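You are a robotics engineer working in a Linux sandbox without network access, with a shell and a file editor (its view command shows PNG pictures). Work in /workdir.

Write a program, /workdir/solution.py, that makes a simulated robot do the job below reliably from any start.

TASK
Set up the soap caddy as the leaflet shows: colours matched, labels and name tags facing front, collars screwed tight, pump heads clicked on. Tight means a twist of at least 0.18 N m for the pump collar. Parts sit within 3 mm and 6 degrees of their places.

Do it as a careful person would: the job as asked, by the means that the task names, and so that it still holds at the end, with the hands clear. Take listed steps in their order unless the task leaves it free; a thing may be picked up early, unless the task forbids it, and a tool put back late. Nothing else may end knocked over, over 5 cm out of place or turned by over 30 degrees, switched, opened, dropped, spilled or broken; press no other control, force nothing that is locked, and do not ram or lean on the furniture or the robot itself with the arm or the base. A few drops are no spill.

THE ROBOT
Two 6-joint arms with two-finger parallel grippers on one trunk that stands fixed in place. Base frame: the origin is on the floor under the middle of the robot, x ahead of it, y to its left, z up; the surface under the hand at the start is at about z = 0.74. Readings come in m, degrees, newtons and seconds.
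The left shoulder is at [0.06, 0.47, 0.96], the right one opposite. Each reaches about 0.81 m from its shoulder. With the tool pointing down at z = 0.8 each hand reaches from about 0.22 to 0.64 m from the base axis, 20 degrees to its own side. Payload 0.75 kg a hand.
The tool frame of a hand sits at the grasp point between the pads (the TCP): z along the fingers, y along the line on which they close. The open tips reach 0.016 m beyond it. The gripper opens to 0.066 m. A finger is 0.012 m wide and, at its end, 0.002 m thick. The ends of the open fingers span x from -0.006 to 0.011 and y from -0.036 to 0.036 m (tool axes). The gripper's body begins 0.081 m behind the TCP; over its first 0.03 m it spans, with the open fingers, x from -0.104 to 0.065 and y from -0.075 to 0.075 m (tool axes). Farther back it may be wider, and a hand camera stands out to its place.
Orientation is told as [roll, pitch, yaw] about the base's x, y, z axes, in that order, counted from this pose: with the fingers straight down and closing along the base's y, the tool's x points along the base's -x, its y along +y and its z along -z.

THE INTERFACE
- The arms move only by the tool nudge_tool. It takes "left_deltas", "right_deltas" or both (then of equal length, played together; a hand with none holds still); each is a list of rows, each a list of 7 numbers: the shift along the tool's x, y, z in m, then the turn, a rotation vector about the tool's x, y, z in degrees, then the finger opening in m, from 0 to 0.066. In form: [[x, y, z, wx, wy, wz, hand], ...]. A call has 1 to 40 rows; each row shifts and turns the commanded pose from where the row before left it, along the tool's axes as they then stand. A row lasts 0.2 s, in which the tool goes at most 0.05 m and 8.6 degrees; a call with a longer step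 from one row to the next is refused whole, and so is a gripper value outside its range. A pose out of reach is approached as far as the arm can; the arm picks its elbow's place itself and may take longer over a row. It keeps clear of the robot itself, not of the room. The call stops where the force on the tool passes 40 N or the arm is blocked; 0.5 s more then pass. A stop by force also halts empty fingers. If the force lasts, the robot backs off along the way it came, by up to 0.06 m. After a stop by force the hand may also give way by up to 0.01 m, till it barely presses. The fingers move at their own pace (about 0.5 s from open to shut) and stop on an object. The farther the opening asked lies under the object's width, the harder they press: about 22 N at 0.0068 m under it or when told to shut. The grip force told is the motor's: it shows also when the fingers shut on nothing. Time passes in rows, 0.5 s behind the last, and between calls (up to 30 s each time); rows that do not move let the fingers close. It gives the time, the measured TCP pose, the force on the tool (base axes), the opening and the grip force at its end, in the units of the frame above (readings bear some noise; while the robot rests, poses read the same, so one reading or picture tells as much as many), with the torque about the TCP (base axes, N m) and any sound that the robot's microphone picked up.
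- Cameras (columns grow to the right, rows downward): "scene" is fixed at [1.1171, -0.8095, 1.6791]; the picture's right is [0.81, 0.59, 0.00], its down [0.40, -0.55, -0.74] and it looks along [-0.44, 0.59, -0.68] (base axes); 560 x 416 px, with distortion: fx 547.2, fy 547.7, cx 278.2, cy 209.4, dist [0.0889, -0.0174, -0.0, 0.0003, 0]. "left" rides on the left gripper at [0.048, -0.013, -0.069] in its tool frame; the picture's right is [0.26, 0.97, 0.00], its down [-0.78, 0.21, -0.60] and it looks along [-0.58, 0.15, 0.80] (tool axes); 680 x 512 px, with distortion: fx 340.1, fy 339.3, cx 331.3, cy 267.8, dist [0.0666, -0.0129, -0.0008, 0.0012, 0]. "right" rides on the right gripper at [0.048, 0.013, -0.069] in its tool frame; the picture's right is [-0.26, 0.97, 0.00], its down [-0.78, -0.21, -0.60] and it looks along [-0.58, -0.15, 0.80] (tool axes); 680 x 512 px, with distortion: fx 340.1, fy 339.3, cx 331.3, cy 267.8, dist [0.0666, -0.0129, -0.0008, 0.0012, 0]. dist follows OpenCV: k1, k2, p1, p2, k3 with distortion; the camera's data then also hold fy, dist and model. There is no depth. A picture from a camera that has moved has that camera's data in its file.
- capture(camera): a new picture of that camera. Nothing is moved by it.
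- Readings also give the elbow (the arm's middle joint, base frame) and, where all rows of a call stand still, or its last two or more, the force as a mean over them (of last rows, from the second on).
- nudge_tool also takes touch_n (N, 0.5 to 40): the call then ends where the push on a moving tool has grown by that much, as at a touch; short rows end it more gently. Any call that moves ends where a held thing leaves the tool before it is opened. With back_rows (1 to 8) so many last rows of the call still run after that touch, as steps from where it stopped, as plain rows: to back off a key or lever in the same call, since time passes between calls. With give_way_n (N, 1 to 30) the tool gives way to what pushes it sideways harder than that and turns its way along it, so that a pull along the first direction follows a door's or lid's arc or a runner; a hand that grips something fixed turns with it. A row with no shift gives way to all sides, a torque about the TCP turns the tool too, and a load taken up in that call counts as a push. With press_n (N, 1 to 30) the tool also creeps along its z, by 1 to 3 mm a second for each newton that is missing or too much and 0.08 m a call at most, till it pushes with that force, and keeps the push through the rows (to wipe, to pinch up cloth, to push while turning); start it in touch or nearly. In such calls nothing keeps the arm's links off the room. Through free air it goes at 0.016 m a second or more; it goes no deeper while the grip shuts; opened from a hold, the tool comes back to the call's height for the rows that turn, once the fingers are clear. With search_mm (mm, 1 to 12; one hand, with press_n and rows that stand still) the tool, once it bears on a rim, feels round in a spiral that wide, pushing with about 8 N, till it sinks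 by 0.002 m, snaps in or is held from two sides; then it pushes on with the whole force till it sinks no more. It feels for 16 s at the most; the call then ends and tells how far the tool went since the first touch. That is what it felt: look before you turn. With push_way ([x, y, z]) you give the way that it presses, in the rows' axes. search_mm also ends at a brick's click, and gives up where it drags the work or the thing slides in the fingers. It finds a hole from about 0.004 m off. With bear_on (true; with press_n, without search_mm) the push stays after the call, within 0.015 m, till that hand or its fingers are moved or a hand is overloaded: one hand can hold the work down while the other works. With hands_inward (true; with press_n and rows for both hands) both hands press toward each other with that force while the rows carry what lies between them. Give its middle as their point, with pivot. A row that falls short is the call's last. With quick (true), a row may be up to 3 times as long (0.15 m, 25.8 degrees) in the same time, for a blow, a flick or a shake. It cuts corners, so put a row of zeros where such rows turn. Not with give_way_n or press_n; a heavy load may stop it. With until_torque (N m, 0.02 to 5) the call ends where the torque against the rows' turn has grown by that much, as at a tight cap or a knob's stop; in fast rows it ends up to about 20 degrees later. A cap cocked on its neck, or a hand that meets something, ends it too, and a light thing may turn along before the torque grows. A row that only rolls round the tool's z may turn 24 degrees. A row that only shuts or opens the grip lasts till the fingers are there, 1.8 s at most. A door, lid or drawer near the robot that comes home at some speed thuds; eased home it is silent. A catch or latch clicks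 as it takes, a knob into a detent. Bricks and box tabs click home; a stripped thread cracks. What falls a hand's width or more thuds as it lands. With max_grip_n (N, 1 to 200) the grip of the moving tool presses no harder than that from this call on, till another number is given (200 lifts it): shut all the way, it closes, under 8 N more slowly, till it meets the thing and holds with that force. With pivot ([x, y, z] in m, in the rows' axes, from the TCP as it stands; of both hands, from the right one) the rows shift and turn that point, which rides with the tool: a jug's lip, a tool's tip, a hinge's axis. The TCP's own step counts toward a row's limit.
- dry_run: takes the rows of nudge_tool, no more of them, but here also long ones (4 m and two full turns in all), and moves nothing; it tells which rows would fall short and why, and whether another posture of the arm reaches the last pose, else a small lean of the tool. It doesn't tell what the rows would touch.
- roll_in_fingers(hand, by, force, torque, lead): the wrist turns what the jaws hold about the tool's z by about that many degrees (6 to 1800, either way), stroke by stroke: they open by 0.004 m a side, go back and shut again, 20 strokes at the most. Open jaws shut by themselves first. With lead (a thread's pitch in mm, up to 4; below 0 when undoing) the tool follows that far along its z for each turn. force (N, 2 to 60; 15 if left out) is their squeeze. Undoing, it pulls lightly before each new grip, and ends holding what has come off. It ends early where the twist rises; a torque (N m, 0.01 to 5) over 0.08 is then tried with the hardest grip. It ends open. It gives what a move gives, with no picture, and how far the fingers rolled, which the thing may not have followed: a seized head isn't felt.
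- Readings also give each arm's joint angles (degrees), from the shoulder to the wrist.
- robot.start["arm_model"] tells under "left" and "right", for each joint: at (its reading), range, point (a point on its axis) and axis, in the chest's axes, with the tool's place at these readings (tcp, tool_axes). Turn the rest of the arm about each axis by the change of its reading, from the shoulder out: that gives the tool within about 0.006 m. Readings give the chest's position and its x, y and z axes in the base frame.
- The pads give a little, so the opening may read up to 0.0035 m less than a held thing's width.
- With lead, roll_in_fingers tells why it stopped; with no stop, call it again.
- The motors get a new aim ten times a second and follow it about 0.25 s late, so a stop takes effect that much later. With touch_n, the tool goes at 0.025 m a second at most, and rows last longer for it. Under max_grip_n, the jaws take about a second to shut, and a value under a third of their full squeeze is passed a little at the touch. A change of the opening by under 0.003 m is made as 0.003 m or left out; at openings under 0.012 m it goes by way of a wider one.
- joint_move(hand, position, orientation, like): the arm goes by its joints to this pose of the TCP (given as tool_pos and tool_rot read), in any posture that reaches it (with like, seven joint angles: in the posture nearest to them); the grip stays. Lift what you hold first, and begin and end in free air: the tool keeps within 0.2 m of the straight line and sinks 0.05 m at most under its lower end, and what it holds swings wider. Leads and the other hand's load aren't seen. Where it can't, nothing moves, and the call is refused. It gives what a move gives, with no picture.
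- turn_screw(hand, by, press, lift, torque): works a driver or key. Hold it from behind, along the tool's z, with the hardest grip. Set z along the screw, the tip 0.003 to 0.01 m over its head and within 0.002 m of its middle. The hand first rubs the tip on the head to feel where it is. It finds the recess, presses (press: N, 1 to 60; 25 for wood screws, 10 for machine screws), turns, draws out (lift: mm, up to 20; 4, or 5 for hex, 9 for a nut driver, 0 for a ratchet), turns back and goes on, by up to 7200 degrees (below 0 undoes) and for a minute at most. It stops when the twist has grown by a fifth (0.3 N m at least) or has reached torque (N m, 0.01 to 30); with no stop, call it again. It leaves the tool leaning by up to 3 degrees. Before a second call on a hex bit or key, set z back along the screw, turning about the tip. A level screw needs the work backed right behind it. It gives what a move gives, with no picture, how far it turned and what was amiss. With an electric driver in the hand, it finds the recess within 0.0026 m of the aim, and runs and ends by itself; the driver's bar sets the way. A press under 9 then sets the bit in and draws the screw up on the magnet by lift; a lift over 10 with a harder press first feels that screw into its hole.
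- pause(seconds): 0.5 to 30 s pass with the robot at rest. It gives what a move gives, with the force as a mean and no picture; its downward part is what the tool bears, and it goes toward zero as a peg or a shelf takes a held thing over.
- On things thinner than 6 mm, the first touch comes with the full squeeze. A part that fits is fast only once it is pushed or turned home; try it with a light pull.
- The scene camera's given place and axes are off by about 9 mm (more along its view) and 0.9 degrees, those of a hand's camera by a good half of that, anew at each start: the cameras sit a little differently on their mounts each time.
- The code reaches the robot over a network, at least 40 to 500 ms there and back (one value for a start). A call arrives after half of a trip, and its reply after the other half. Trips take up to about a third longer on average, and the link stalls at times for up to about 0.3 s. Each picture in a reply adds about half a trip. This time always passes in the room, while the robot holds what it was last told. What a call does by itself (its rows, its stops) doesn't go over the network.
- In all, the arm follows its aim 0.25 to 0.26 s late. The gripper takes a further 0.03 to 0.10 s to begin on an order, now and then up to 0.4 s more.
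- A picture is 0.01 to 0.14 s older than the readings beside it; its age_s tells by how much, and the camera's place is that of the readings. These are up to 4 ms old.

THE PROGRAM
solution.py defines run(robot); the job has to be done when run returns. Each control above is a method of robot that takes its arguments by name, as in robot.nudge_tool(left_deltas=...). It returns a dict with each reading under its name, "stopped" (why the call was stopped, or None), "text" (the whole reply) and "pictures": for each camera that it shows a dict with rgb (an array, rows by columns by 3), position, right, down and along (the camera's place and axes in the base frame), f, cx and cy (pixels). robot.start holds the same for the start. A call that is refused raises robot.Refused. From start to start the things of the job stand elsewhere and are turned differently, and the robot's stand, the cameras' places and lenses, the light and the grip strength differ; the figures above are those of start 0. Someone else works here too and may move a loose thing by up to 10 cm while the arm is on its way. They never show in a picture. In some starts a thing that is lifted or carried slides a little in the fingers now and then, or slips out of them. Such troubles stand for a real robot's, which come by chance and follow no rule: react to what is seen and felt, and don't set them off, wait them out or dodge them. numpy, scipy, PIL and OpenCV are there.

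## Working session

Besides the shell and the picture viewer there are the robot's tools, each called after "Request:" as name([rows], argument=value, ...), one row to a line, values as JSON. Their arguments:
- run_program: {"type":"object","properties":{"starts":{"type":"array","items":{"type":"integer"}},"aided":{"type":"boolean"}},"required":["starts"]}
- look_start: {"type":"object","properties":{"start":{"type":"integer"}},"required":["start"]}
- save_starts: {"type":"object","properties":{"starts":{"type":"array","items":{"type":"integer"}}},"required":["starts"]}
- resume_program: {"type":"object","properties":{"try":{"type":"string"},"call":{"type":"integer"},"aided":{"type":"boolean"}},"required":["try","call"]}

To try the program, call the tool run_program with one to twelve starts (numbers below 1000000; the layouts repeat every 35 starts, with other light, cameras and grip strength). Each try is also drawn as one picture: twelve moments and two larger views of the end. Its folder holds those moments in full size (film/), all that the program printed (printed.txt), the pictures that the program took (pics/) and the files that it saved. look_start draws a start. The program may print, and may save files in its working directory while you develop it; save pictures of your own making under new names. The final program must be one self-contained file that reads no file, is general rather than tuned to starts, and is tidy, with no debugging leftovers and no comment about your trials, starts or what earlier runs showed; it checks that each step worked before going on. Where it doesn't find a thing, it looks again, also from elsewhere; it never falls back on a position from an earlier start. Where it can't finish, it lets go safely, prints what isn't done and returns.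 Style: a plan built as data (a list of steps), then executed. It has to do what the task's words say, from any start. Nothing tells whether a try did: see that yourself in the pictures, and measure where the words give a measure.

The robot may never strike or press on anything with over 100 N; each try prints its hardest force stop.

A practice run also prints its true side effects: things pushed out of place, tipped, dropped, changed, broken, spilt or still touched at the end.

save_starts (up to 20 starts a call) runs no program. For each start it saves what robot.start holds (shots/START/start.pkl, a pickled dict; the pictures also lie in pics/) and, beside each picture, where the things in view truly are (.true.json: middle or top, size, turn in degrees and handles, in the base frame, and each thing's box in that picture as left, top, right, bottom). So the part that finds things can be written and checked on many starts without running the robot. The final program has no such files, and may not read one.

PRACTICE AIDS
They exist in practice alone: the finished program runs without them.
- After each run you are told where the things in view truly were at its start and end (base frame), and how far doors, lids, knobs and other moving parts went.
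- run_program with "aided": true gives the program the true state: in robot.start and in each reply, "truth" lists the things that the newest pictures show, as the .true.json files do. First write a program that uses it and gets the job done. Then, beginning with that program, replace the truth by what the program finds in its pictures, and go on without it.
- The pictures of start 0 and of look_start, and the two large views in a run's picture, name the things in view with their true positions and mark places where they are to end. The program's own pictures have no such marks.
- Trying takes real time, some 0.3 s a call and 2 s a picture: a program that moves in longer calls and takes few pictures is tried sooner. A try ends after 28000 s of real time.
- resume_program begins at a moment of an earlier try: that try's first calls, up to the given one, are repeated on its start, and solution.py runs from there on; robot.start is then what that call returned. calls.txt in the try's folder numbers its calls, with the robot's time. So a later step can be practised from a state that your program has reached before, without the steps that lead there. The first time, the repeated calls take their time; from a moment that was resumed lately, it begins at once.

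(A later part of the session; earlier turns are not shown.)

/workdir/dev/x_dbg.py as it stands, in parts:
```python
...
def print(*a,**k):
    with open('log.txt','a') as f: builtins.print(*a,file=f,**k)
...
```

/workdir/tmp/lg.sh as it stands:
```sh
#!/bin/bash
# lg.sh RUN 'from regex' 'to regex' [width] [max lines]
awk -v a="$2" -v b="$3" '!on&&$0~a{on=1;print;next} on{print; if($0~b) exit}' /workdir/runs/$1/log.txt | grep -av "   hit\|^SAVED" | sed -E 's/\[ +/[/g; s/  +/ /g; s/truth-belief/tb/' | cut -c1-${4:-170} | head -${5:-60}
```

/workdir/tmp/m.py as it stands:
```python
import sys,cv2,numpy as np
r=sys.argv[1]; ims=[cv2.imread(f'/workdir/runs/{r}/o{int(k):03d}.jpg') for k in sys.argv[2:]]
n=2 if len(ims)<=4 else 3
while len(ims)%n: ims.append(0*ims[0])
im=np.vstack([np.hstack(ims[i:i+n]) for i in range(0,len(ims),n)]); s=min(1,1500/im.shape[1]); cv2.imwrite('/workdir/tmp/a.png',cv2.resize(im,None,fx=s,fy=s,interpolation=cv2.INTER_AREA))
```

```bash
cd /workdir; grep -av "   look" runs/059_start170/log.txt | sed -E 's/\[ +/[/g; s/  +/ /g' | cut -c1-170
```

```text
TRIAL 0.6 1.5 0
 T before B(-52.4,72.8,67.0 t0) pump(0.0,0.0,8.0 t0) clip(1.3,0.1,124.5 y1 t0)
== regrip purple clip [0.93 0.36 -0. -0. 0. 0.7 ]
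 T gripped B(-52.4,72.8,67.0 t0) pump(0.0,0.0,8.0 t0) clip(1.3,0.1,124.5 y0 t0)
 at [0.2 0.29 1.09 -0.09 0.22 0.4 ] t=1751.0 F=[0.7 -0.6 -2.1] M=[-0.05 -0.06 0.04] w=20.8/32.5
 T moved B(-52.4,72.8,67.0 t0) pump(0.0,0.0,8.0 t0) clip(1.3,0.3,125.5 y-1 t0)
 T relaxed B(-52.4,72.8,67.0 t0) pump(0.0,0.0,8.0 t0) clip(1.3,0.3,126.5 y-1 t0)
 T opened B(-52.4,72.8,67.0 t0) pump(0.0,0.0,8.0 t0) clip(1.3,0.3,124.5 y-1 t0)
 T lifted B(-52.4,72.8,67.0 t0) pump(0.0,0.0,8.0 t0) clip(1.3,0.3,124.5 y-1 t0)
 seen [1.41 0.5 -0. -0. 0. 0.72]
TRIAL 0.6 3.5 0
 T before B(-52.4,72.8,67.0 t0) pump(0.0,0.0,8.0 t0) clip(1.3,0.3,124.5 y-1 t0)
== regrip purple clip [1.41 0.5 -0. -0. 0. 0.72]
 T gripped B(-52.4,72.8,67.0 t0) pump(0.0,0.0,8.0 t0) clip(1.3,0.3,124.5 y-1 t0)
 at [0.17 0.31 2.95 -0.08 -0.11 -0.2 ] t=1766.6 F=[5.6 -3.5 -1. ] M=[0.09 0.01 0. ] w=20.8/33.3
 T moved B(-52.4,72.8,67.0 t0) pump(0.0,0.0,8.0 t0) clip(0.3,0.4,127.5 y-2 t0)
 T relaxed B(-52.4,72.8,67.0 t0) pump(0.0,0.0,8.0 t0) clip(0.3,0.4,127.5 y-2 t0)
 T opened B(-52.4,72.8,67.0 t0) pump(0.0,0.0,8.0 t0) clip(0.3,0.4,124.5 y-2 t0)
 T lifted B(-52.4,72.8,67.0 t0) pump(0.0,0.0,8.0 t0) clip(0.3,0.4,124.5 y-2 t0)
 seen [0.58 0.36 -0. -0. 0. -0.35]
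TRIAL 0.6 0 0
 T before B(-52.4,72.8,67.0 t0) pump(0.0,0.0,8.0 t0) clip(0.3,0.4,124.5 y-2 t0)
== regrip purple clip [0.58 0.36 -0. -0. 0. -0.35]
 T gripped B(-52.4,72.8,67.0 t0) pump(0.0,0.0,8.0 t0) clip(0.3,0.2,124.5 y-1 t0)
 at [0.96 0.39 -0.03 -0.03 -0.02 -0.18] t=1780.8 F=[2. 0.1 6.2] M=[0.1 0.11 -0.05] w=20.8/33.4
 T moved B(-52.4,72.8,67.0 t0) pump(0.0,0.0,8.0 t0) clip(1.3,0.3,124.5 y-1 t0)
 T relaxed B(-52.4,72.8,67.0 t0) pump(0.0,0.0,8.0 t0) clip(1.3,0.3,124.5 y-1 t0)
 T opened B(-52.4,72.8,67.0 t0) pump(0.0,0.0,8.0 t0) clip(1.3,0.3,124.5 y-1 t0)
 T lifted B(-52.4,72.8,67.0 t0) pump(0.0,0.0,8.0 t0) clip(1.3,0.3,124.5 y-1 t0)
 seen [0.88 0.25 -0. -0. 0. 0.16]
TRIAL 0.6 1.5 2.5
 T before B(-52.4,72.8,67.0 t0) pump(0.0,0.0,8.0 t0) clip(1.3,0.3,124.5 y-1 t0)
== regrip purple clip [0.88 0.25 -0. -0. 0. 0.16]
 T gripped B(-52.4,72.8,67.0 t0) pump(0.0,0.0,8.0 t0) clip(1.3,0.3,124.5 y-1 t0)
 at [0.94 2.43 1.41 -0. 0.12 0.01] t=1797.6 F=[4.4 -2.4 -1.5] M=[0.02 0.11 0.01] w=20.8/32.5
 T moved B(-52.4,73.8,68.0 t1) pump(0.0,0.0,8.0 t1) clip(1.3,1.3,125.5 y0 t0)
 T relaxed B(-52.4,72.8,68.0 t1) pump(-0.0,1.0,8.0 t1) clip(3.3,2.3,125.5 y0 t0)
 T opened B(-52.4,72.8,67.0 t0) pump(0.0,-1.0,8.0 t0) clip(2.3,0.2,124.5 y1 t0)
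 T lifted B(-52.4,72.8,67.0 t0) pump(0.0,-1.0,8.0 t0) clip(2.3,0.2,124.5 y1 t0)
 seen [2.85 -0.02 -0. -0. 0. 1.42]
TRIAL 0.6 1.5 -2.5
 T before B(-52.4,72.8,67.0 t0) pump(0.0,-1.0,8.0 t0) clip(2.3,0.2,124.5 y1 t0)
== regrip purple clip [2.85 -0.02 -0. -0. 0. 1.42]
 T gripped B(-52.4,71.8,67.0 t0) pump(0.0,0.0,8.0 t0) clip(2.3,0.2,124.5 y1 t0)
 at [0.32 -2.35 1.53 -0.13 -0.03 -0.17] t=1814.1 F=[5.2 -3.3 -0.9] M=[0.08 0.08 -0.01] w=20.8/33.0
 T moved B(-52.4,71.8,68.0 t1) pump(-1.0,-0.0,8.0 t1) clip(0.3,-1.8,125.5 y0 t0)
 T relaxed B(-52.4,71.8,68.0 t1) pump(-1.0,-0.0,8.0 t1) clip(0.3,-1.8,125.5 y0 t0)
 T opened B(-52.4,72.8,67.0 t0) pump(-1.0,-1.0,8.0 t0) clip(0.3,-0.5,124.5 y-2 t0)
 T lifted B(-52.4,72.8,67.0 t0) pump(-1.0,-1.0,8.0 t0) clip(0.3,-0.5,124.5 y-2 t0)
 seen [0.15 -0.7 -0. -0. 0. -1.84]
TRIAL 2.5 1.5 0
 T before B(-52.4,72.8,67.0 t0) pump(-1.0,-1.0,8.0 t0) clip(0.3,-0.5,124.5 y-2 t0)
== regrip purple clip [0.15 -0.7 -0. -0. 0. -1.84]
 T gripped B(-52.4,72.8,67.0 t0) pump(-1.0,-1.0,8.0 t0) clip(0.3,-1.5,124.5 y-2 t0)
 at [3.09 0.19 1.14 0.17 -0.17 0.2 ] t=1831.0 F=[5.1 -2.5 -1.3] M=[0.09 0.08 0.02] w=20.8/33.3
 T moved B(-52.4,72.8,67.0 t0) pump(-1.0,-1.0,8.0 t0) clip(3.3,0.2,126.5 y0 t1)
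 T relaxed B(-52.4,72.8,68.0 t0) pump(-1.0,-0.0,7.0 t0) clip(2.3,0.2,125.5 y0 t1)
 T opened B(-52.4,72.8,67.0 t0) pump(-1.0,-1.0,8.0 t0) clip(2.3,0.2,124.5 y0 t0)
 T lifted B(-52.4,72.8,67.0 t0) pump(-1.0,-1.0,8.0 t0) clip(2.3,0.2,124.5 y0 t0)
 seen [2.92 0.07 -0. -0. 0. 1.46]
TRIAL -1 1.5 0
 T before B(-52.4,72.8,67.0 t0) pump(-1.0,-1.0,8.0 t0) clip(2.3,0.2,124.5 y0 t0)
== regrip purple clip [2.92 0.07 -0. -0. 0. 1.46]
 T gripped B(-52.4,72.8,67.0 t0) pump(0.0,-1.0,8.0 t0) clip(3.3,0.2,124.5 y0 t0)
 at [-0.87 0.41 1.32 -0.1 0.11 -0.1 ] t=1846.7 F=[3.8 -2.6 -1.5] M=[0.06 -0.05 0.03] w=20.8/33.3
 T moved B(-52.4,72.8,68.0 t0) pump(-1.0,-1.0,7.0 t0) clip(-0.7,0.2,124.5 y0 t0)
 T relaxed B(-53.4,72.8,68.0 t0) pump(0.0,0.0,8.0 t0) clip(0.3,0.2,125.5 y0 t0)
 T opened B(-52.4,71.8,67.0 t0) pump(-1.0,-0.0,8.0 t0) clip(-0.7,1.1,124.5 y1 t0)
 T lifted B(-52.4,71.8,67.0 t0) pump(-1.0,-0.0,8.0 t0) clip(-0.7,1.1,124.5 y1 t0)
 seen [-0.48 0.28 -0. -0. 0. 0.91]
TRIAL -2.5 1.5 0
 T before B(-52.4,71.8,67.0 t0) pump(-1.0,-0.0,8.0 t0) clip(-0.7,1.1,124.5 y1 t0)
== regrip purple clip [-0.48 0.28 -0. -0. 0. 0.91]
 T gripped B(-52.4,72.8,67.0 t0) pump(-1.0,-1.0,8.0 t0) clip(-0.7,0.1,124.5 y1 t0)
 at [-1.92 0. 1.48 0.1 0.04 -0. ] t=1862.1 F=[5.9 -1.6 -1.3] M=[-0.08 -0.11 0.01] w=20.8/33.3
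 T moved B(-53.4,72.8,68.0 t1) pump(-1.0,-0.0,8.0 t1) clip(-1.7,0.2,125.5 y0 t0)
 T relaxed B(-53.4,72.8,68.0 t1) pump(-1.0,-0.0,8.0 t1) clip(-1.7,0.2,125.5 y0 t0)
 T opened B(-52.4,72.8,67.0 t0) pump(-1.0,-0.0,8.0 t0) clip(-0.7,-0.8,124.5 y0 t0)
 T lifted B(-52.4,72.8,67.0 t0) pump(-1.0,-0.0,8.0 t0) clip(-0.7,-0.8,124.5 y0 t0)
 seen [-0.01 -0. -0. -0. 0. -0.07]
TRIAL -4 1.5 0
 T before B(-52.4,72.8,67.0 t0) pump(-1.0,-0.0,8.0 t0) clip(-0.7,-0.8,124.5 y0 t0)
== regrip purple clip [-0.01 -0. -0. -0. 0. -0.07]
 T gripped B(-52.4,71.8,67.0 t0) pump(0.0,0.0,8.0 t0) clip(0.3,1.2,124.5 y0 t0)
 at [-4.22 -0.27 1.88 0.08 -0.22 -0.04] t=1876.4 F=[6.1 -3.5 -0.6] M=[0.02 0.01 -0.03] w=20.8/33.0
 T moved B(-54.4,71.8,68.0 t2) pump(0.0,0.0,8.0 t2) clip(-1.7,0.2,125.5 y0 t0)
 T relaxed B(-53.4,71.8,68.0 t1) pump(-1.0,-0.0,8.0 t1) clip(-2.7,0.2,125.5 y0 t1)
 T opened B(-52.4,71.8,67.0 t0) pump(0.0,0.0,8.0 t0) clip(2.3,0.3,124.5 y0 t0)
 T lifted B(-52.4,71.8,67.0 t0) pump(0.0,0.0,8.0 t0) clip(2.3,0.3,124.5 y0 t0)
 seen [3.1 -0.72 0. -0. 0. 0.44]
```

```bash
cd /workdir; sed -n 868,882p runs/057_start170/calls.txt | cut -c1-250; sed -n 842,849p runs/057_start170/calls.txt | cut -c1-250; cd tmp; python3 m.py 057_start170 271 272 273 282 283 284
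```

```text
868 1823.7 s nudge_tool
869 1825.0 s nudge_tool
870 1826.7 s nudge_tool
871 1827.9 s nudge_tool
872 1829.2 s nudge_tool
873 1830.3 s nudge_tool
874 1830.5 s capture
875 1830.7 s capture
876 1833.3 s joint_move
877 1833.5 s capture
878 1834.7 s nudge_tool
879 1836.5 s nudge_tool
880 1836.7 s capture
881 1838.1 s joint_move
882 1839.0 s joint_move
842 1782.3 s capture
843 1784.3 s joint_move
844 1784.5 s capture
845 1785.7 s nudge_tool
846 1787.8 s nudge_tool
847 1787.9 s capture
848 1788.5 s capture
849 1794.3 s nudge_tool
```

View /workdir/tmp/a.png

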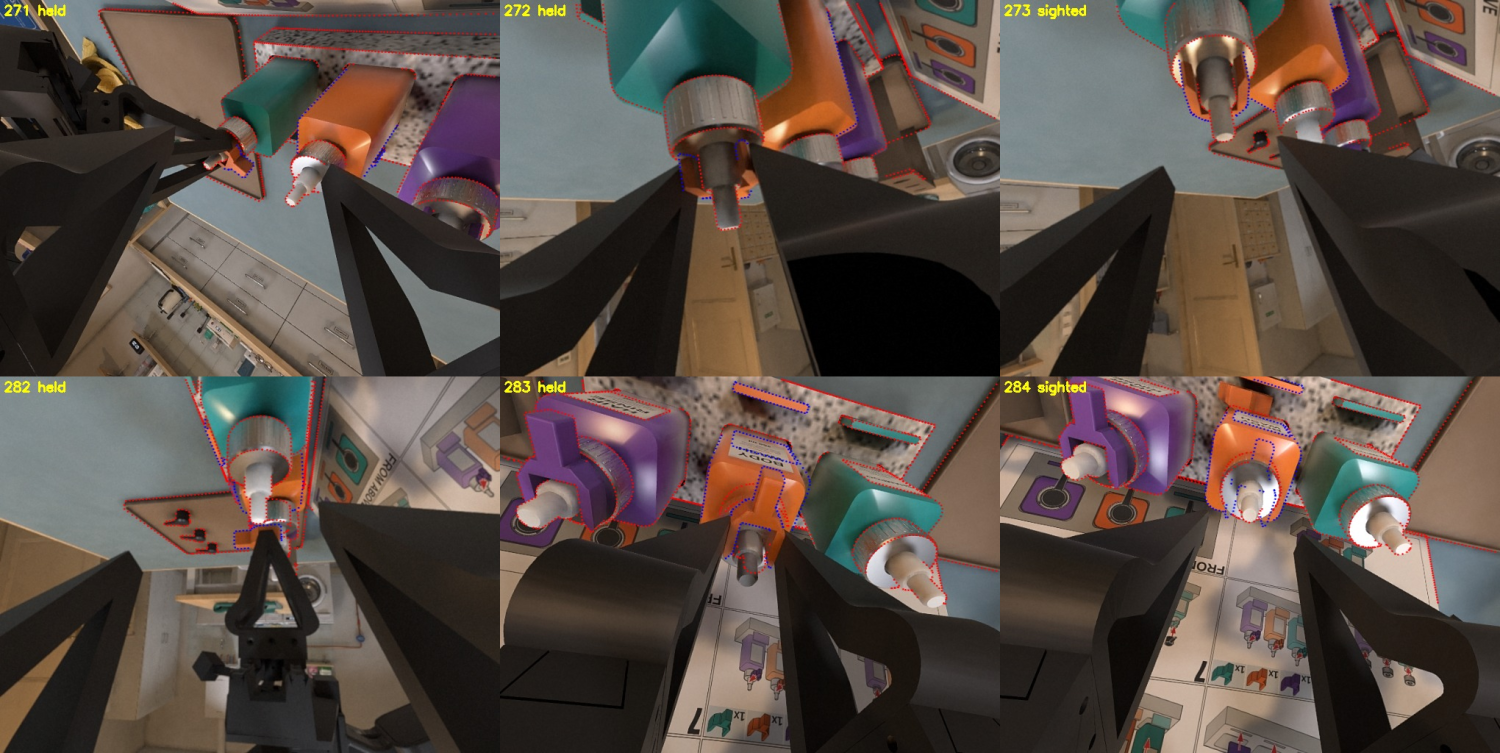

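```bash
cd /workdir; cat > tmp/cl.py <<'E'
import glob,re,sys,numpy as np
np.set_printoptions(precision=1,suppress=True,linewidth=200)
g=lambda s,k=0:np.array([float(x) for x in re.findall(r'\[([^\]]*)\]',s)[k].split()])
for f in sorted(glob.glob('runs/0[5-9][0-9]_start*/log.txt')):
    if f[5:8]<sys.argv[1]: continue
    L=open(f,errors='ignore').read().split('\n'); cur=None
    for l in L:
        if l.startswith('== '): cur=l if 'clip' in l and 'regrip' not in l else None; slid=home=None
        if not cur: continue
        if l.startswith('      slid'): slid=l
        if l.startswith('      home'): home=l
        if (l.startswith('   seated') or l.startswith('TROUBLE')) and home:
            w=cur.split(); s=g(l) if l.startswith('   seated') else None
            bad= s is None or np.hypot(*s[:2])>2 or abs(s[5])>3.5
            try: tb=g(home,3)
            except: tb=None
            if bad or len(sys.argv)>2: print(f[5:17],w[1][:2],w[3][0],w[5],w[8],'slid',g(slid)[:3],'F',g(slid,1),'home',g(home),'tb',tb,'->',None if s is None else s[[0,1,5]])
            home=None
E
python3 tmp/cl.py 053; python3 tmp/cl.py 053 a | wc -l;  python3 tmp/cl.py 057 a | cut -c5-
```

```text
054_start113 pu r 36 down slid [ 1.9 -1.7  2.8] F [ 8.2  5.1 -0.6] home [-1.1  1.4  1.7 -0.5 -0.4  0.3] tb [-1.3  3.6 -0.2] -> None
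054_start124 pu l 12 down slid [2.7 0.7 1.6] F [-4.1  3.7  0.2] home [ 2.7  0.1  1.7  0.3  2.1 -0.3] tb [-1.4  0.1  0.8] -> [ 2.9 -0.4 -0.1]
057_start141 te r 36 down slid [ 0.2 -0.8  1.9] F [ 5.1  9.2 -0.3] home [ 0.4 -0.2  1.4 -0.1  0.2  0.7] tb [ 1.2 -0.6 -0.4] -> [  1.5  -0.2 -12.6]
057_start170 or r 42 down slid [0.7 0.5 1.2] F [ 5.7  6.9 -1.6] home [ 0.5  0.9  2.1 -2.6  3.8  2.1] tb [ 1.4 -0.1 -0.7] -> [  1.    0.3 -12.6]
057_start170 or l 0 down slid [2.8 0.9 3.3] F [ 2.2 -0.7  7.4] home [ 2.8  0.6  1.7  0.3 -0.2  0. ] tb [0.6 0.3 0.1] -> None
75
start141 pu r 36 up slid [0.3 0.6 1.6] F [ 6.1  5.5 -1.8] home [ 0.4  1.9  1.7  0.8 -0.2  0.3] tb [1.6 0.1 0.1] -> [-0.2  1.2  0.6]
start141 pu l 12 up slid [0.9 0.1 1.5] F [ 5.6 -4.4 -1. ] home [ 1.1 -0.1  1.8  1.  -0.4  0.3] tb [ 1.4 -0.6 -0.1] -> [ 1.3  0.2 -1.3]
start141 or r 42 down slid [ 1.2 -0.1  1.7] F [ 3.9  8.1 -2.9] home [ 1.2  0.3  0.8 -0.2 -0.8 -0.1] tb [ 1.5 -1.  -0. ] -> [ 1.6 -0.1  0.2]
start141 or l 18 up slid [-0.6 -0.4  0.1] F [-3.2  5.   0.1] home [-0.4 -0.2 -0.1  0.  -0.6 -0.2] tb [ 1.3  0.1 -0.3] -> [-0.3 -0.1 -0.5]
start141 te r 36 down slid [ 0.2 -0.8  1.9] F [ 5.1  9.2 -0.3] home [ 0.4 -0.2  1.4 -0.1  0.2  0.7] tb [ 1.2 -0.6 -0.4] -> [  1.5  -0.2 -12.6]
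start143 pu r 30 down slid [0.6 1.  3. ] F [-3.6 -4.3  2.7] home [ 0.4  1.5  1.7  1.4 -0.8 -0.5] tb [-0.5  0.3  0.1] -> [ 0.   0.7 -0. ]
start143 pu l 6 down slid [0.7 0.2 2. ] F [ 6.7 -5.1 -0.8] home [ 0.3  0.2  1.9 -0.6  1.9 -0.5] tb [-0.6  0.5  0.3] -> [ 0.7  0.4 -0.6]
start143 or r 36 down slid [ 0.7 -0.2  1.9] F [ 3.8 10.5 -0.8] home [ 1.7 -0.   1.1 -2.6 -0.9  1.3] tb [-0.2  0.4  0.8] -> [ 1.1 -0.   1.7]
start143 te r 18 up slid [0.1 0.8 1.6] F [ 3.7  7.1 -1. ] home [0.8 1.  1.4 2.1 0.1 0.2] tb [-0.2  0.3  0.6] -> [1.1 0.5 0.5]
start146 pu r 42 down slid [-0.2 -0.7  0.8] F [-3.3 -5.8  2.1] home [-0.  -0.7  0.2 -0.  -1.   0.7] tb [0.4 0.2 0.7] -> [ 0.5 -0.5  0.6]
start146 pu l 30 down slid [ 0.1 -0.5  2.8] F [ 0.5 -0.5  1. ] home [ 0.3 -0.5  2.6  1.2  0.3  1. ] tb [0.8 0.3 0.4] -> [ 0.2 -0.6  1. ]
start146 or r 30 down slid [-0.3 -1.   0.8] F [0.  1.9 1.2] home [-0.2 -0.7 -0.  -0.1 -0.1 -0.8] tb [ 0.1  0.9 -0.1] -> [-0.  -0.5 -0.3]
start146 te r 18 down slid [ 0.7 -0.4  1.4] F [ 5.7  7.  -1.4] home [ 1.3  0.   1.   0.8  0.3 -1. ] tb [-0.5  0.6  1. ] -> [ 1.5  0.1 -1. ]
start152 pu r 36 down slid [-0.4  0.4  1.1] F [ 6.3  7.1 -0.4] home [-0.2  0.1  0.8 -2.1  2.3 -1.1] tb [1.  0.3 0.3] -> [-0.4  0.1 -0.9]
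start152 pu l 30 down slid [ 0.6 -0.8  1.7] F [ 4.9 -6.3 -2. ] home [ 0.5 -0.8  2.3  0.6 -0.2  0.5] tb [ 0.7 -0.   0.3] -> [-0.  -0.8  0.3]
start152 or r 24 down slid [-0.5  0.   2.4] F [-1.3 -1.9  1. ] home [ 0.5 -0.3  2.1 -0.2  0.9 -0.4] tb [ 0.1 -0.5  0.5] -> [-0.5  0.2 -2. ]
start152 te r 6 down slid [0.3 0.4 1.6] F [7.3 4.8 0.2] home [ 0.4  0.7  1.8 -0.5  0.1  0.4] tb [ 0.4 -0.6 -0. ] -> [0.3 0.6 0.6]
start155 pu r 42 down slid [ 0.3 -0.5  1. ] F [ 4.1  8.5 -1.5] home [ 0.5 -0.6  0.7 -0.  -0.6  3. ] tb [0.7 0.7 0.2] -> [ 0.6 -0.4  2. ]
start155 pu l 18 up slid [1.3 0.1 1.4] F [ 5.8 -7.1 -0.9] home [ 1.5 -0.1  1.  -0.5 -0.9  1.5] tb [-0.5  0.4  1.1] -> [0.5 0.2 1.3]
start155 or r 42 down slid [ 0.3 -0.   1. ] F [ 3.9  8.1 -1.2] home [ 0.8  0.   0.6 -2.5  0.5  0.4] tb [ 0.2 -0.2  0.5] -> [0.1 0.2 1.6]
start155 te r 12 down slid [0.9 0.4 0.6] F [ 6.3  5.9 -1.3] home [1.1 0.9 0.5 0.5 0.8 0.8] tb [-0.  -0.7  0.7] -> [1.9 0.5 1.2]
start159 pu r 36 down slid [ 0.1 -0.8  0.9] F [-8.1 -5.2  0.2] home [ 0.1  0.1  1.  -2.  -0.6 -0.4] tb [ 0.6  0.3 -0.8] -> [ 0.4  0.5 -0.2]
start159 pu l 42 down slid [0.7 0.1 1.2] F [ 4.3 -4.7 -2.1] home [ 0.9  0.1  1.6  0.9  2.1 -0.3] tb [-0.6 -0.5 -0.2] -> [-0.2  0.4  0. ]
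start159 or r 42 down slid [ 0.3 -0.4  1.8] F [0.3 0.2 1.4] home [-0.  -0.1  2.1 -1.  -1.1 -0.9] tb [-0.3 -0.3 -0.9] -> [-0.1  0.2 -0.4]
start159 or l 42 down slid [-1.   1.7  1.3] F [-3.3  3.6  0.5] home [-1.   2.1  3.2  1.9  3.4 -0.3] tb [-0.1 -0.8 -0.4] -> [-0.3  0.3 -2.6]
start159 te r 30 down slid [0.  0.2 1.9] F [ 6.4  6.4 -1.4] home [ 0.4  0.1  1.8 -0.2  1.4 -0.4] tb [-0.2 -0.6  0. ] -> [ 0.9  0.6 -0.7]
start161 pu r 42 down slid [1.  0.4 2. ] F [ 5.4  8.  -1.1] home [ 1.2  0.2  1.7  0.5 -1.9 -0.2] tb [ 1.7 -1.2 -0.2] -> [ 0.5  0.5 -0.7]
start161 pu l 36 down slid [-0.1  0.7  1.9] F [ 5.1 -5.3 -1.8] home [0.5 0.8 1.8 0.2 0.1 0.1] tb [ 0.4 -0.2 -0.2] -> [-0.4  0.5  0.7]
start161 or r 30 down slid [-0.1  0.6  1.3] F [ 5.7  7.6 -0.2] home [ 1.   0.5  1.1 -0.1 -0.5 -0.7] tb [ 0.6 -0.8  0.5] -> [-0.2  0.3 -0.9]
start161 te r 12 down slid [-0.  -0.1  2. ] F [ 2.6  1.9 -1.9] home [ 0.1 -0.3  1.6  1.1  1.5 -1.6] tb [-0.1 -0.8  0.5] -> [ 1.4  0.3 -1.2]
start164 pu r 36 down slid [0.3 0.1 1.7] F [-2.6 -4.5  0.1] home [ 1.1  0.2  1.1 -0.8 -0.8 -1.9] tb [-0.5  0.8  0.8] -> [ 0.9  0.3 -1.5]
start164 pu l 30 down slid [ 0.6 -1.2  1.5] F [-1.6  0.7  1.5] home [ 1.4 -1.2  1.1 -0.3 -0.8  0. ] tb [-0.6  1.2  0.6] -> [ 0.8 -1.  -0.6]
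start164 or r 36 down slid [ 0.  -1.   1.1] F [ 0.5 -1.5  1.5] home [ 0.8 -0.7  0.3 -0.4 -1.3  0. ] tb [-0.4  0.1  0.4] -> [ 0.9 -0.9  0.2]
start164 te r 18 down slid [ 0.4 -0.3  0.8] F [-1.  -1.6  3.1] home [ 1.   0.2 -0.1  0.1  0.9  0.2] tb [-1.2  0.7  0.1] -> [1.  0.1 0.1]
start168 pu r 36 down slid [-0.2  0.3  1.6] F [ 5.7  9.2 -0.8] home [ 0.5  0.3  1.   0.2 -0.8 -0.4] tb [ 0.1  0.  -0.2] -> [ 0.3  0.2 -1.4]
start168 pu l 36 down slid [0.7 0.2 2. ] F [-2.6  2.6  0.8] home [ 1.8 -0.2  1.9 -0.1 -1.   0.1] tb [-0.4  0.8 -0.2] -> [1.6 0.1 0.2]
start168 or r 42 down slid [ 1.1 -0.1  3.7] F [-1.5 -1.4 -2.7] home [ 1.6  0.3  3.7 -0.6  0.1 -1.2] tb [-0.6 -0.9  0.1] -> [ 1.3 -0.3 -0.4]
start168 or l 36 down slid [ 0.4 -0.2  1.7] F [ 4.  -3.7 -2.7] home [ 0.5 -0.4  1.5  0.6  0.5 -0.6] tb [ 0.5 -0.2 -0. ] -> [-0.  -0.1 -0.8]
start168 te r 36 down slid [0.3 0.2 1.4] F [ 6.6  9.5 -0.8] home [ 0.9  0.4  0.6 -1.1  0.7  0.9] tb [ 0.2 -0.2  0.3] -> [0.9 0.2 0.3]
start170 pu r 42 down slid [0.3 0.1 1.5] F [0.6 0.6 3.7] home [ 0.3  0.2 -0.1 -0.6  0.1  0. ] tb [1.  0.  1.1] -> [-0.1  0.5  0.2]
start170 pu l 12 up slid [0.8 0.5 1. ] F [ 7.2 -3.6  0.1] home [1.  0.  1.3 1.9 0.2 0.9] tb [ 0.8 -0.5  0.7] -> [0.7 0.3 1.3]
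start170 or r 42 down slid [0.7 0.5 1.2] F [ 5.7  6.9 -1.6] home [ 0.5  0.9  2.1 -2.6  3.8  2.1] tb [ 1.4 -0.1 -0.7] -> [  1.    0.3 -12.6]
start170 or l 0 down slid [2.8 0.9 3.3] F [ 2.2 -0.7  7.4] home [ 2.8  0.6  1.7  0.3 -0.2  0. ] tb [0.6 0.3 0.1] -> None
start173 pu r 54 down slid [ 0.  -1.1  0.7] F [ 4.3  3.1 -2.7] home [ 0.  -1.1  0.4 -0.8 -0.2 -0.4] tb [-0.6  0.  -0.7] -> [ 0.5 -0.3 -0.6]
start173 pu l 30 down slid [0.1 0.  1.6] F [ 5.4 -6.2 -0.8] home [ 0.6 -0.1  1.1  0.8  1.1  0.1] tb [-0.9 -0.3 -0.1] -> [ 0.2 -0.1 -1. ]
start173 or r 54 down slid [-1.2 -0.7  0.2] F [ 7.9  6.6 -0.3] home [-0.8 -0.7  0.6 -0.2 -0.4 -2.1] tb [-1.3 -0.2  0.2] -> [-0.5 -0.1 -2. ]
start173 or l 36 down slid [ 1.5 -0.2  1.1] F [-4.   4.9  0.8] home [ 1.8 -0.5  0.4  0.4 -0.4  0.3] tb [-1.   0.8  0.3] -> [ 1.7 -0.6  0.7]
start173 te r 36 down slid [ 1.3 -0.2  2. ] F [-4.9 -6.8  0.6] home [ 1.3 -0.3  3.5  1.5  6.9  0.6] tb [-0.6  0.6 -0.1] -> [ 1.6 -0.8  0.4]
```

```bash
cd /workdir; cat > tmp/hd.py <<'E'
import glob,re,sys,numpy as np
np.set_printoptions(precision=1,suppress=True,linewidth=200)
g=lambda s,k=0:np.array([float(x) for x in re.findall(r'\[([^\]]*)\]',s)[k].split()])
n=0
for f in sorted(glob.glob('runs/0[5-9][0-9]_start*/log.txt')):
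    if f[5:8]<sys.argv[1]: continue
    L=open(f,errors='ignore').read().split('\n'); cur=None
    for l in L:
        if l.startswith('== '): cur=l if 'head' in l and 'regrip' not in l else None; pr=None
        if not cur: continue
        if l.startswith('      press'): pr=l
        if l.startswith('      obs') or l.startswith('      own'): ob=l
        if l.startswith('   seated') and pr:
            w=cur.split(); s=g(l); n+=1
            if abs(s[5])>2.5: print(f[5:17],w[2][0],w[4],w[6],w[7],pr.split()[1],g(pr),g(pr,1),g(pr,2),pr.split('w=')[1],'inhand',g(ob,1),'->',s[5])
            pr=None
print(n)
E
python3 tmp/hd.py 050; sed -n '/^STEP 27/,/^STEP 28/p' runs/057_start168/log.txt | cut -c1-200;  grep -a "^== teal clip" -A22 runs/057_start141/log.txt | tail -42| cut -c1-200
```

```text
050_start103 l 36 151 down 9 [-0.6  0.5  1.6  0.3  0.3 -0.1] [ 3.3 -3.8 12. ] [-0.1  0.   0. ] 23.8/33.1 TRUE c(0,-0,0d) c(5,-1,0d) c(0,0,0d) h(-0,0,-3d) inhand [-1.1 -0.2  0.5 -1.1 -0.4 -2.1] -> -2.7
057_start143 l 6 141 up 9 [-0.7  0.6 -2.   0.   0.2 -0. ] [-0.2 -0.7 14.5] [-0.1 -0.1 -0. ] 22.6/32.9 inhand [-0.2  0.2 -0.1 -0.9  0.6 -2.2] -> 3.06
057_start164 l 36 150 down 9 [-0.1  0.8 -0.3  0.6  0.1  0.1] [-0.3  0.9 15.2] [-0.1 -0.1 -0. ] 23.8/32.6 inhand [-0.7 -0.1  1.  -1.  -0.1 -1.9] -> -3.18
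057_start164 l 24 140 down 9 [-0.7  1.2  0.3  0.5  0.2 -0.1] [ 0.3  0.8 13. ] [-0.1 -0.1  0. ] 22.8/33.1 inhand [-2.1  0.5 -2.   2.2  3.1 12.5] -> -3.79
057_start168 l 12 126 down 9 [-0.3  0.1 -0.4 -0.5  0.2  0.1] [ 1.7 -2.1 15.7] [0.1 0.  0. ] 23.1/23.0 inhand [-2.2 -0.  -1.7 -0.2  0.9 -1.3] -> -12.75
66
STEP 27 click a head onto the orange bottle call 979 t 1986.5 cpu 322
== head left lean 12 az 126 down w23.6 cost 0.09 [-54.2  -35.85 145.6 ] passes 0
   look 312 sighted tool [-0.08  0.28 -0.63 -0.19  0.07  0.29] l  0.1s
   look 313 sighted tool [-0.21  0.18 -0.05 -0.06  0.08  0.1 ] l  0.1s
   look 314 grasp tool [ 0.04 -0.27 -0.04 -0.08  0.01  0.06] l  0.1s
   look 315 held [np.float64(0.71), np.float64(0.67), np.float64(0.66), np.float64(0.7)] [-2.38 -0.02 -1.76 -0.11 -0.13  0.04]
   look 317 held2 [np.float64(0.64), np.float64(0.62), np.float64(0.61), np.float64(0.62)] [-2.26 -0.05 -1.91 -0.17  0.51 -1.13]
   look 318 line_up tool [ 0.13 -0.12 -0.08 -0.03 -0.06  0.01] l caddy:0.72 head:0.72 0.3s
      own [ 1.06 -1.72 22.   -0.33 -0.26 -0.35] [-2.27 -0.04 -1.93 -0.26  0.56 -1.18] truth-belief [ 0.53 -2.84 -0.26]
   look 319 line_up tool [-0.11  0.03 -0.19  0.    0.03  0.08] r caddy:0.97 teal clip:0.00 head:0.55 0.6s
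      obs [ 1.1  -1.71 21.76 -0.11  0.05 -0.23] [-2.23 -0.03 -1.72 -0.24  0.95 -1.32] truth-belief [ 0.52 -2.78  0.02]
      reach [ 0.14  0.32 17.11  0.09 -0.   -0.13]
      down [-0.83 -0.7  10.63 -0.41  0.12 -0.05]
      press 3 [-0.3   0.05  6.01 -0.42  0.06  0.05] t=2026.8 F=[ 1.3 -1.2  7.2] M=[0.07 0.1  0.02] w=23.1/22.5
      press 6 [ 0.17 -0.23  4.31 -0.52 -0.07  0.02] t=2027.7 F=[ 1.5 -1.1 12.2] M=[0.03 0.1  0.  ] w=23.1/22.8
      ! 2028.7 ['heard: snap']
      press 9 [-0.3   0.1  -0.39 -0.5   0.16  0.05] t=2028.7 F=[ 1.7 -2.1 15.7] M=[0.12 0.01 0.02] w=23.1/23.0
   look 320 sighted tool [ 0.2   0.18 -0.09 -0.01 -0.02  0.08] l caddy:0.72 teal clip:0.08 0.8s
   seated [ -0.     0.05  -0.31   0.14   0.04 -12.75] truth-belief [ 0.03 -0.37  0.08] 1008 TRUE c(2,-0,8d) c(0,-0,-1d) c(1,0,2d) h(-1,-1,0d) h(-0,0,-12d)
SAVED s28 call 1009
STEP 28 see that the purple lock clip sits right call 1009 t 2032.7 cpu 327
== teal clip right lean 36 az 180 down w21.8 cost 1.30 [-29.08 -94.43 132.05] passes 0
   look 270 sighted tool [ 0.04 -0.44  0.03 -0.09  0.02 -0.06] r  0.1s
   look 271 sighted tool [-0.07 -0.02 -0.    0.11  0.04 -0.14] r  0.1s
   look 272 grasp tool [-0.22  0.05 -0.12  0.15  0.07 -0.17] r  0.1s
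   look 273 held [np.float64(0.71), np.float64(0.75), np.float64(0.77), np.float64(0.7)] [-3.14 -0.42  1.91  0.92  6.24 -2.15]
   look 275 held2 [np.float64(0.79), np.float64(0.83), np.float64(0.79), np.float64(0.84)] [-0.78  0.03 -1.02 -0.06  1.53 -1.17]
   look 276 line_up tool [ 0.05 -0.06  0.11 -0.04 -0.01  0.04] r teal clip:0.73 0.2s
      own [24.73  1.91  5.78 -0.15  1.64  1.23] [-0.84  0.06 -0.89 -0.14  1.75 -1.42] truth-belief [ 0.77 -0.25  0.27]
   look 277 line_up tool [ 0.14 -0.02 -0.06  0.04 -0.03  0.05] l caddy:0.75 teal clip:0.96 0.3s
      obs [24.25  1.87  6.05 -0.14  1.67  1.15] [-0.6   0.05 -1.38 -0.13  1.81 -1.39] truth-belief [ 1.21 -0.26  0.03]
      mouth [13.35  0.7   2.66 -0.72  2.24  1.52]
      midway [ 7.82  1.44  2.07 -0.32  1.72  1.19]
      slid [ 0.21 -0.77  1.93 -0.42  1.7   1.07] t=1545.5 F=[ 5.1  9.2 -0.3] M=[-0.1   0.06 -0.07] w=21.1/32.6
   look 279 held2 [np.float64(0.63), np.float64(0.64), np.float64(0.56), np.float64(0.64)] [-0.26  0.25 -0.91 -0.16  0.4  -0.76]
      home [ 0.39 -0.24  1.39 -0.08  0.24  0.67] t=1545.5 F=[ 5.1  9.2 -0.3] M=[-0.1   0.06 -0.07] w=21.1/32.6 truth-belief [ 1.21 -0.61 -0.4 ]
      relaxed t=1547.4 F=[2.6 5.6 0.9] M=[-0.16  0.1  -0.08] w=21.1/32.4 TRUE c(0,-0,2d) c(-1,1,1d)
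   look 280 sighted tool [-0.21 -0.25  0.1  -0.04  0.06 -0.07] r caddy:0.29 0.4s
   seated [  1.47  -0.17   0.     0.     0.   -12.61] truth-belief [ 0.95 -0.91 -0.08] 817 TRUE c(1,-1,-13d) c(-1,1,1d)
SAVED s24 call 818
STEP 24 see that the teal lock clip sits right call 818 t 1551.1 cpu 257
   look 281 locate tool [-0.27  0.35 -0.23  0.   -0.07 -0.15] l caddy:0.57 0.3s
   check teal clip [  0.67  -0.83   0.     0.01   0.02 -11.73] truth-belief [ 1.88 -0.48 -0.06] TRUE c(1,-1,-13d) c(-1,1,1d) c(1,0,-2d)
== regrip teal clip [  0.66  -0.84   0.    -0.    -0.   -11.73]
```

```bash
cd /workdir/tmp; ./lg.sh 054_start113 '^STEP 21' 'FAILED' 200 40 | sed 's/np.float64//g'; n=$(awk '/^STEP 21/{f=1} f&&/      home/{exit} f&&/look/{k=$2} END{print k}' ../runs/054_start113/log.txt); echo $n; python3 m.py 054_start113 $((n-4)) $((n-3)) $((n-2)) $((n-1)) $n $((n+1))
```

```text
STEP 21 slide the purple lock clip on call 782 t 1589.2 cpu 255
== purple clip right lean 48 az 180 down w21.8 cost 9.05 [-10. -315. 4.] passes 0
 look 234 sighted tool [0.93 -0.48 0.21 0.33 -0.03 -0.1 ] r 0.1s
 look 235 sighted tool [-0.07 0.65 -0.02 0.16 0.02 0.1 ] r 0.1s
 look 236 grasp tool [0.04 0.21 0.11 0.03 -0.01 0.05] r 0.1s
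 look 237 held [(0.74), (0.67), (0.73), (0.71)] [-1.67 -0.08 -0.56 0.49 0.66 0.21]
 look 238 held [(0.81), (0.76), (0.73), (0.79)] [-1.64 -0.06 -1.02 0.55 0.47 0.12]
 look 239 sighted tool [0.24 0.25 0.14 0.11 -0.03 0.03] r 0.1s
== purple clip right lean 36 az 301 down w21.8 cost 5.09 [-51.05 -36.07 132.42] passes 0
 look 240 sighted tool [-0.14 0.09 -0.08 0.08 0.04 0.09] r caddy:0.53 0.2s
 look 241 sighted tool [0.05 0.01 -0.26 0.01 -0.04 0.06] r caddy:0.51 0.2s
 look 242 grasp tool [0.24 -0.03 0.28 0.01 -0.07 0.04] r caddy:0.46 0.2s
 look 243 held [(0.81), (0.88), (0.82), (0.91)] [-0.88 -0.41 2.06 0.18 0.35 -0.09]
 look 245 held2 [(0.52), (0.62), (0.63), (0.67)] [0.44 0.11 -0.81 0.54 1.89 0.08]
 look 246 line_up tool [0.08 -0. 0.33 -0.01 0. -0.08] r caddy:0.81 purple clip:0.67 0.6s
 own [-1.08 -26.37 -0.84 -2.06 -0.23 -0.8 ] [0.37 0.01 -0.56 0.79 1.86 0.05] tb [0.11 0.26 -0.83]
 look 247 line_up tool [0.07 -0.13 0.16 -0.04 0.02 -0.02] l caddy:0.74 purple clip:0.73 0.3s
 obs [-1.04 -27.18 -0.12 -1.83 -0.41 -1.01] [0.61 -0.01 -1.63 1.08 1.62 0.1 ] tb [0.13 1.09 -1.53]
 mouth [-1.65 -13.25 3.05 -1.5 -0.46 -0.65]
 midway [1.11 -7.85 1.56 -1.67 -0.9 -0.87]
 slid [1.86 -1.69 2.76 -1.61 -1.47 -0.62] t=1665.6 F=[8.2 5.1 -0.6] M=[-0.03 0.1 0.09] w=21.0/26.5
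 look 249 held2 [(0.54), (0.48), (0.48), (0.54)] [-0.04 -0.08 0.1 0.45 1. -0.08]
 home [-1.07 1.44 1.68 -0.48 -0.37 0.3 ] t=1665.6 F=[8.2 5.1 -0.6] M=[-0.03 0.1 0.09] w=21.0/26.5 tb [-1.33 3.6 -0.24]
 look 250 sighted tool [1.26 -1.03 -0.57 -0.32 -0.3 -0.18] r caddy:0.80 purple clip:0.15 0.3s
TROUBLE slide the purple lock clip on : the purple clip is not where it was 833
 review purple clip
 look 251 locate tool [-0.02 -0.44 0.05 -0.12 -0.07 0.03] r caddy:0.81 purple clip:0.16 0.4s
 look 252 locate tool [0.55 -0.06 0.18 0.07 -0.08 -0.1 ] r caddy:0.78 purple clip:0.15 0.4s
 look 253 locate tool [-0.23 -0.58 0.24 -0.01 -0.02 -0.05] l caddy:0.81 purple clip:0.31 0.6s
 look 254 survey tool [0.01 0.29 0.17 0.12 0.07 -0.14] r tray:0.97 tray:1.00 leaflet:0.97 caddy:0.73 0.3s
 look 255 survey tool [0.21 0. 0.15 0.1 0.05 -0.05] r tray:0.98 tray:0.93 leaflet:0.96 caddy:0.78 0.5s
 look 256 survey tool [0.17 0.1 0.45 -0.05 -0.17 -0.02] r tray:0.99 tray:0.95 leaflet:0.97 caddy:0.86 0.4s
 look 260 survey tool [-0.2 -0.2 0.41 0. 0. -0.01] l tray:0.90 tray:0.52 leaflet:0.96 rack:0.63 caddy:0.77 0.3s
 look 261 survey tool [-0.03 -0.2 0.1 -0.04 0.05 0.05] l tray:1.00 tray:1.00 leaflet:1.00 caddy:0.85 0.4s
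 look 262 survey tool [-0.29 -0.05 0.31 0.05 0.1 -0.02] l tray:1.00 tray:0.87 caddy:0.65 0.3s
 look 266 survey tool [-0.4 0.6 -0.21 -0.03 0.07 -0. ] r tray:0.97 tray:1.00 leaflet:0.93 caddy:0.77 0.4s
 look 267 survey tool [0.01 0.05 -0.28 0. 0.03 -0.07] r tray:0.96 tray:1.00 leaflet:1.00 caddy:0.80 0.3s
 look 268 survey tool [0.03 0.37 -0.05 -0.02 -0.03 -0.05] r tray:0.97 tray:0.99 leaflet:0.92 caddy:0.72 0.3s
 look 272 survey tool [0.07 0.02 -0.15 -0.1 -0.08 -0.12] l tray:0.74 leaflet:0.89 rack:0.93 caddy:0.68 0.2s
 look 273 survey tool [0.07 -0.24 0.41 -0.08 -0.01 0. ] l tray:0.85 leaflet:1.00 rack:0.84 caddy:0.83 0.2s
249
```

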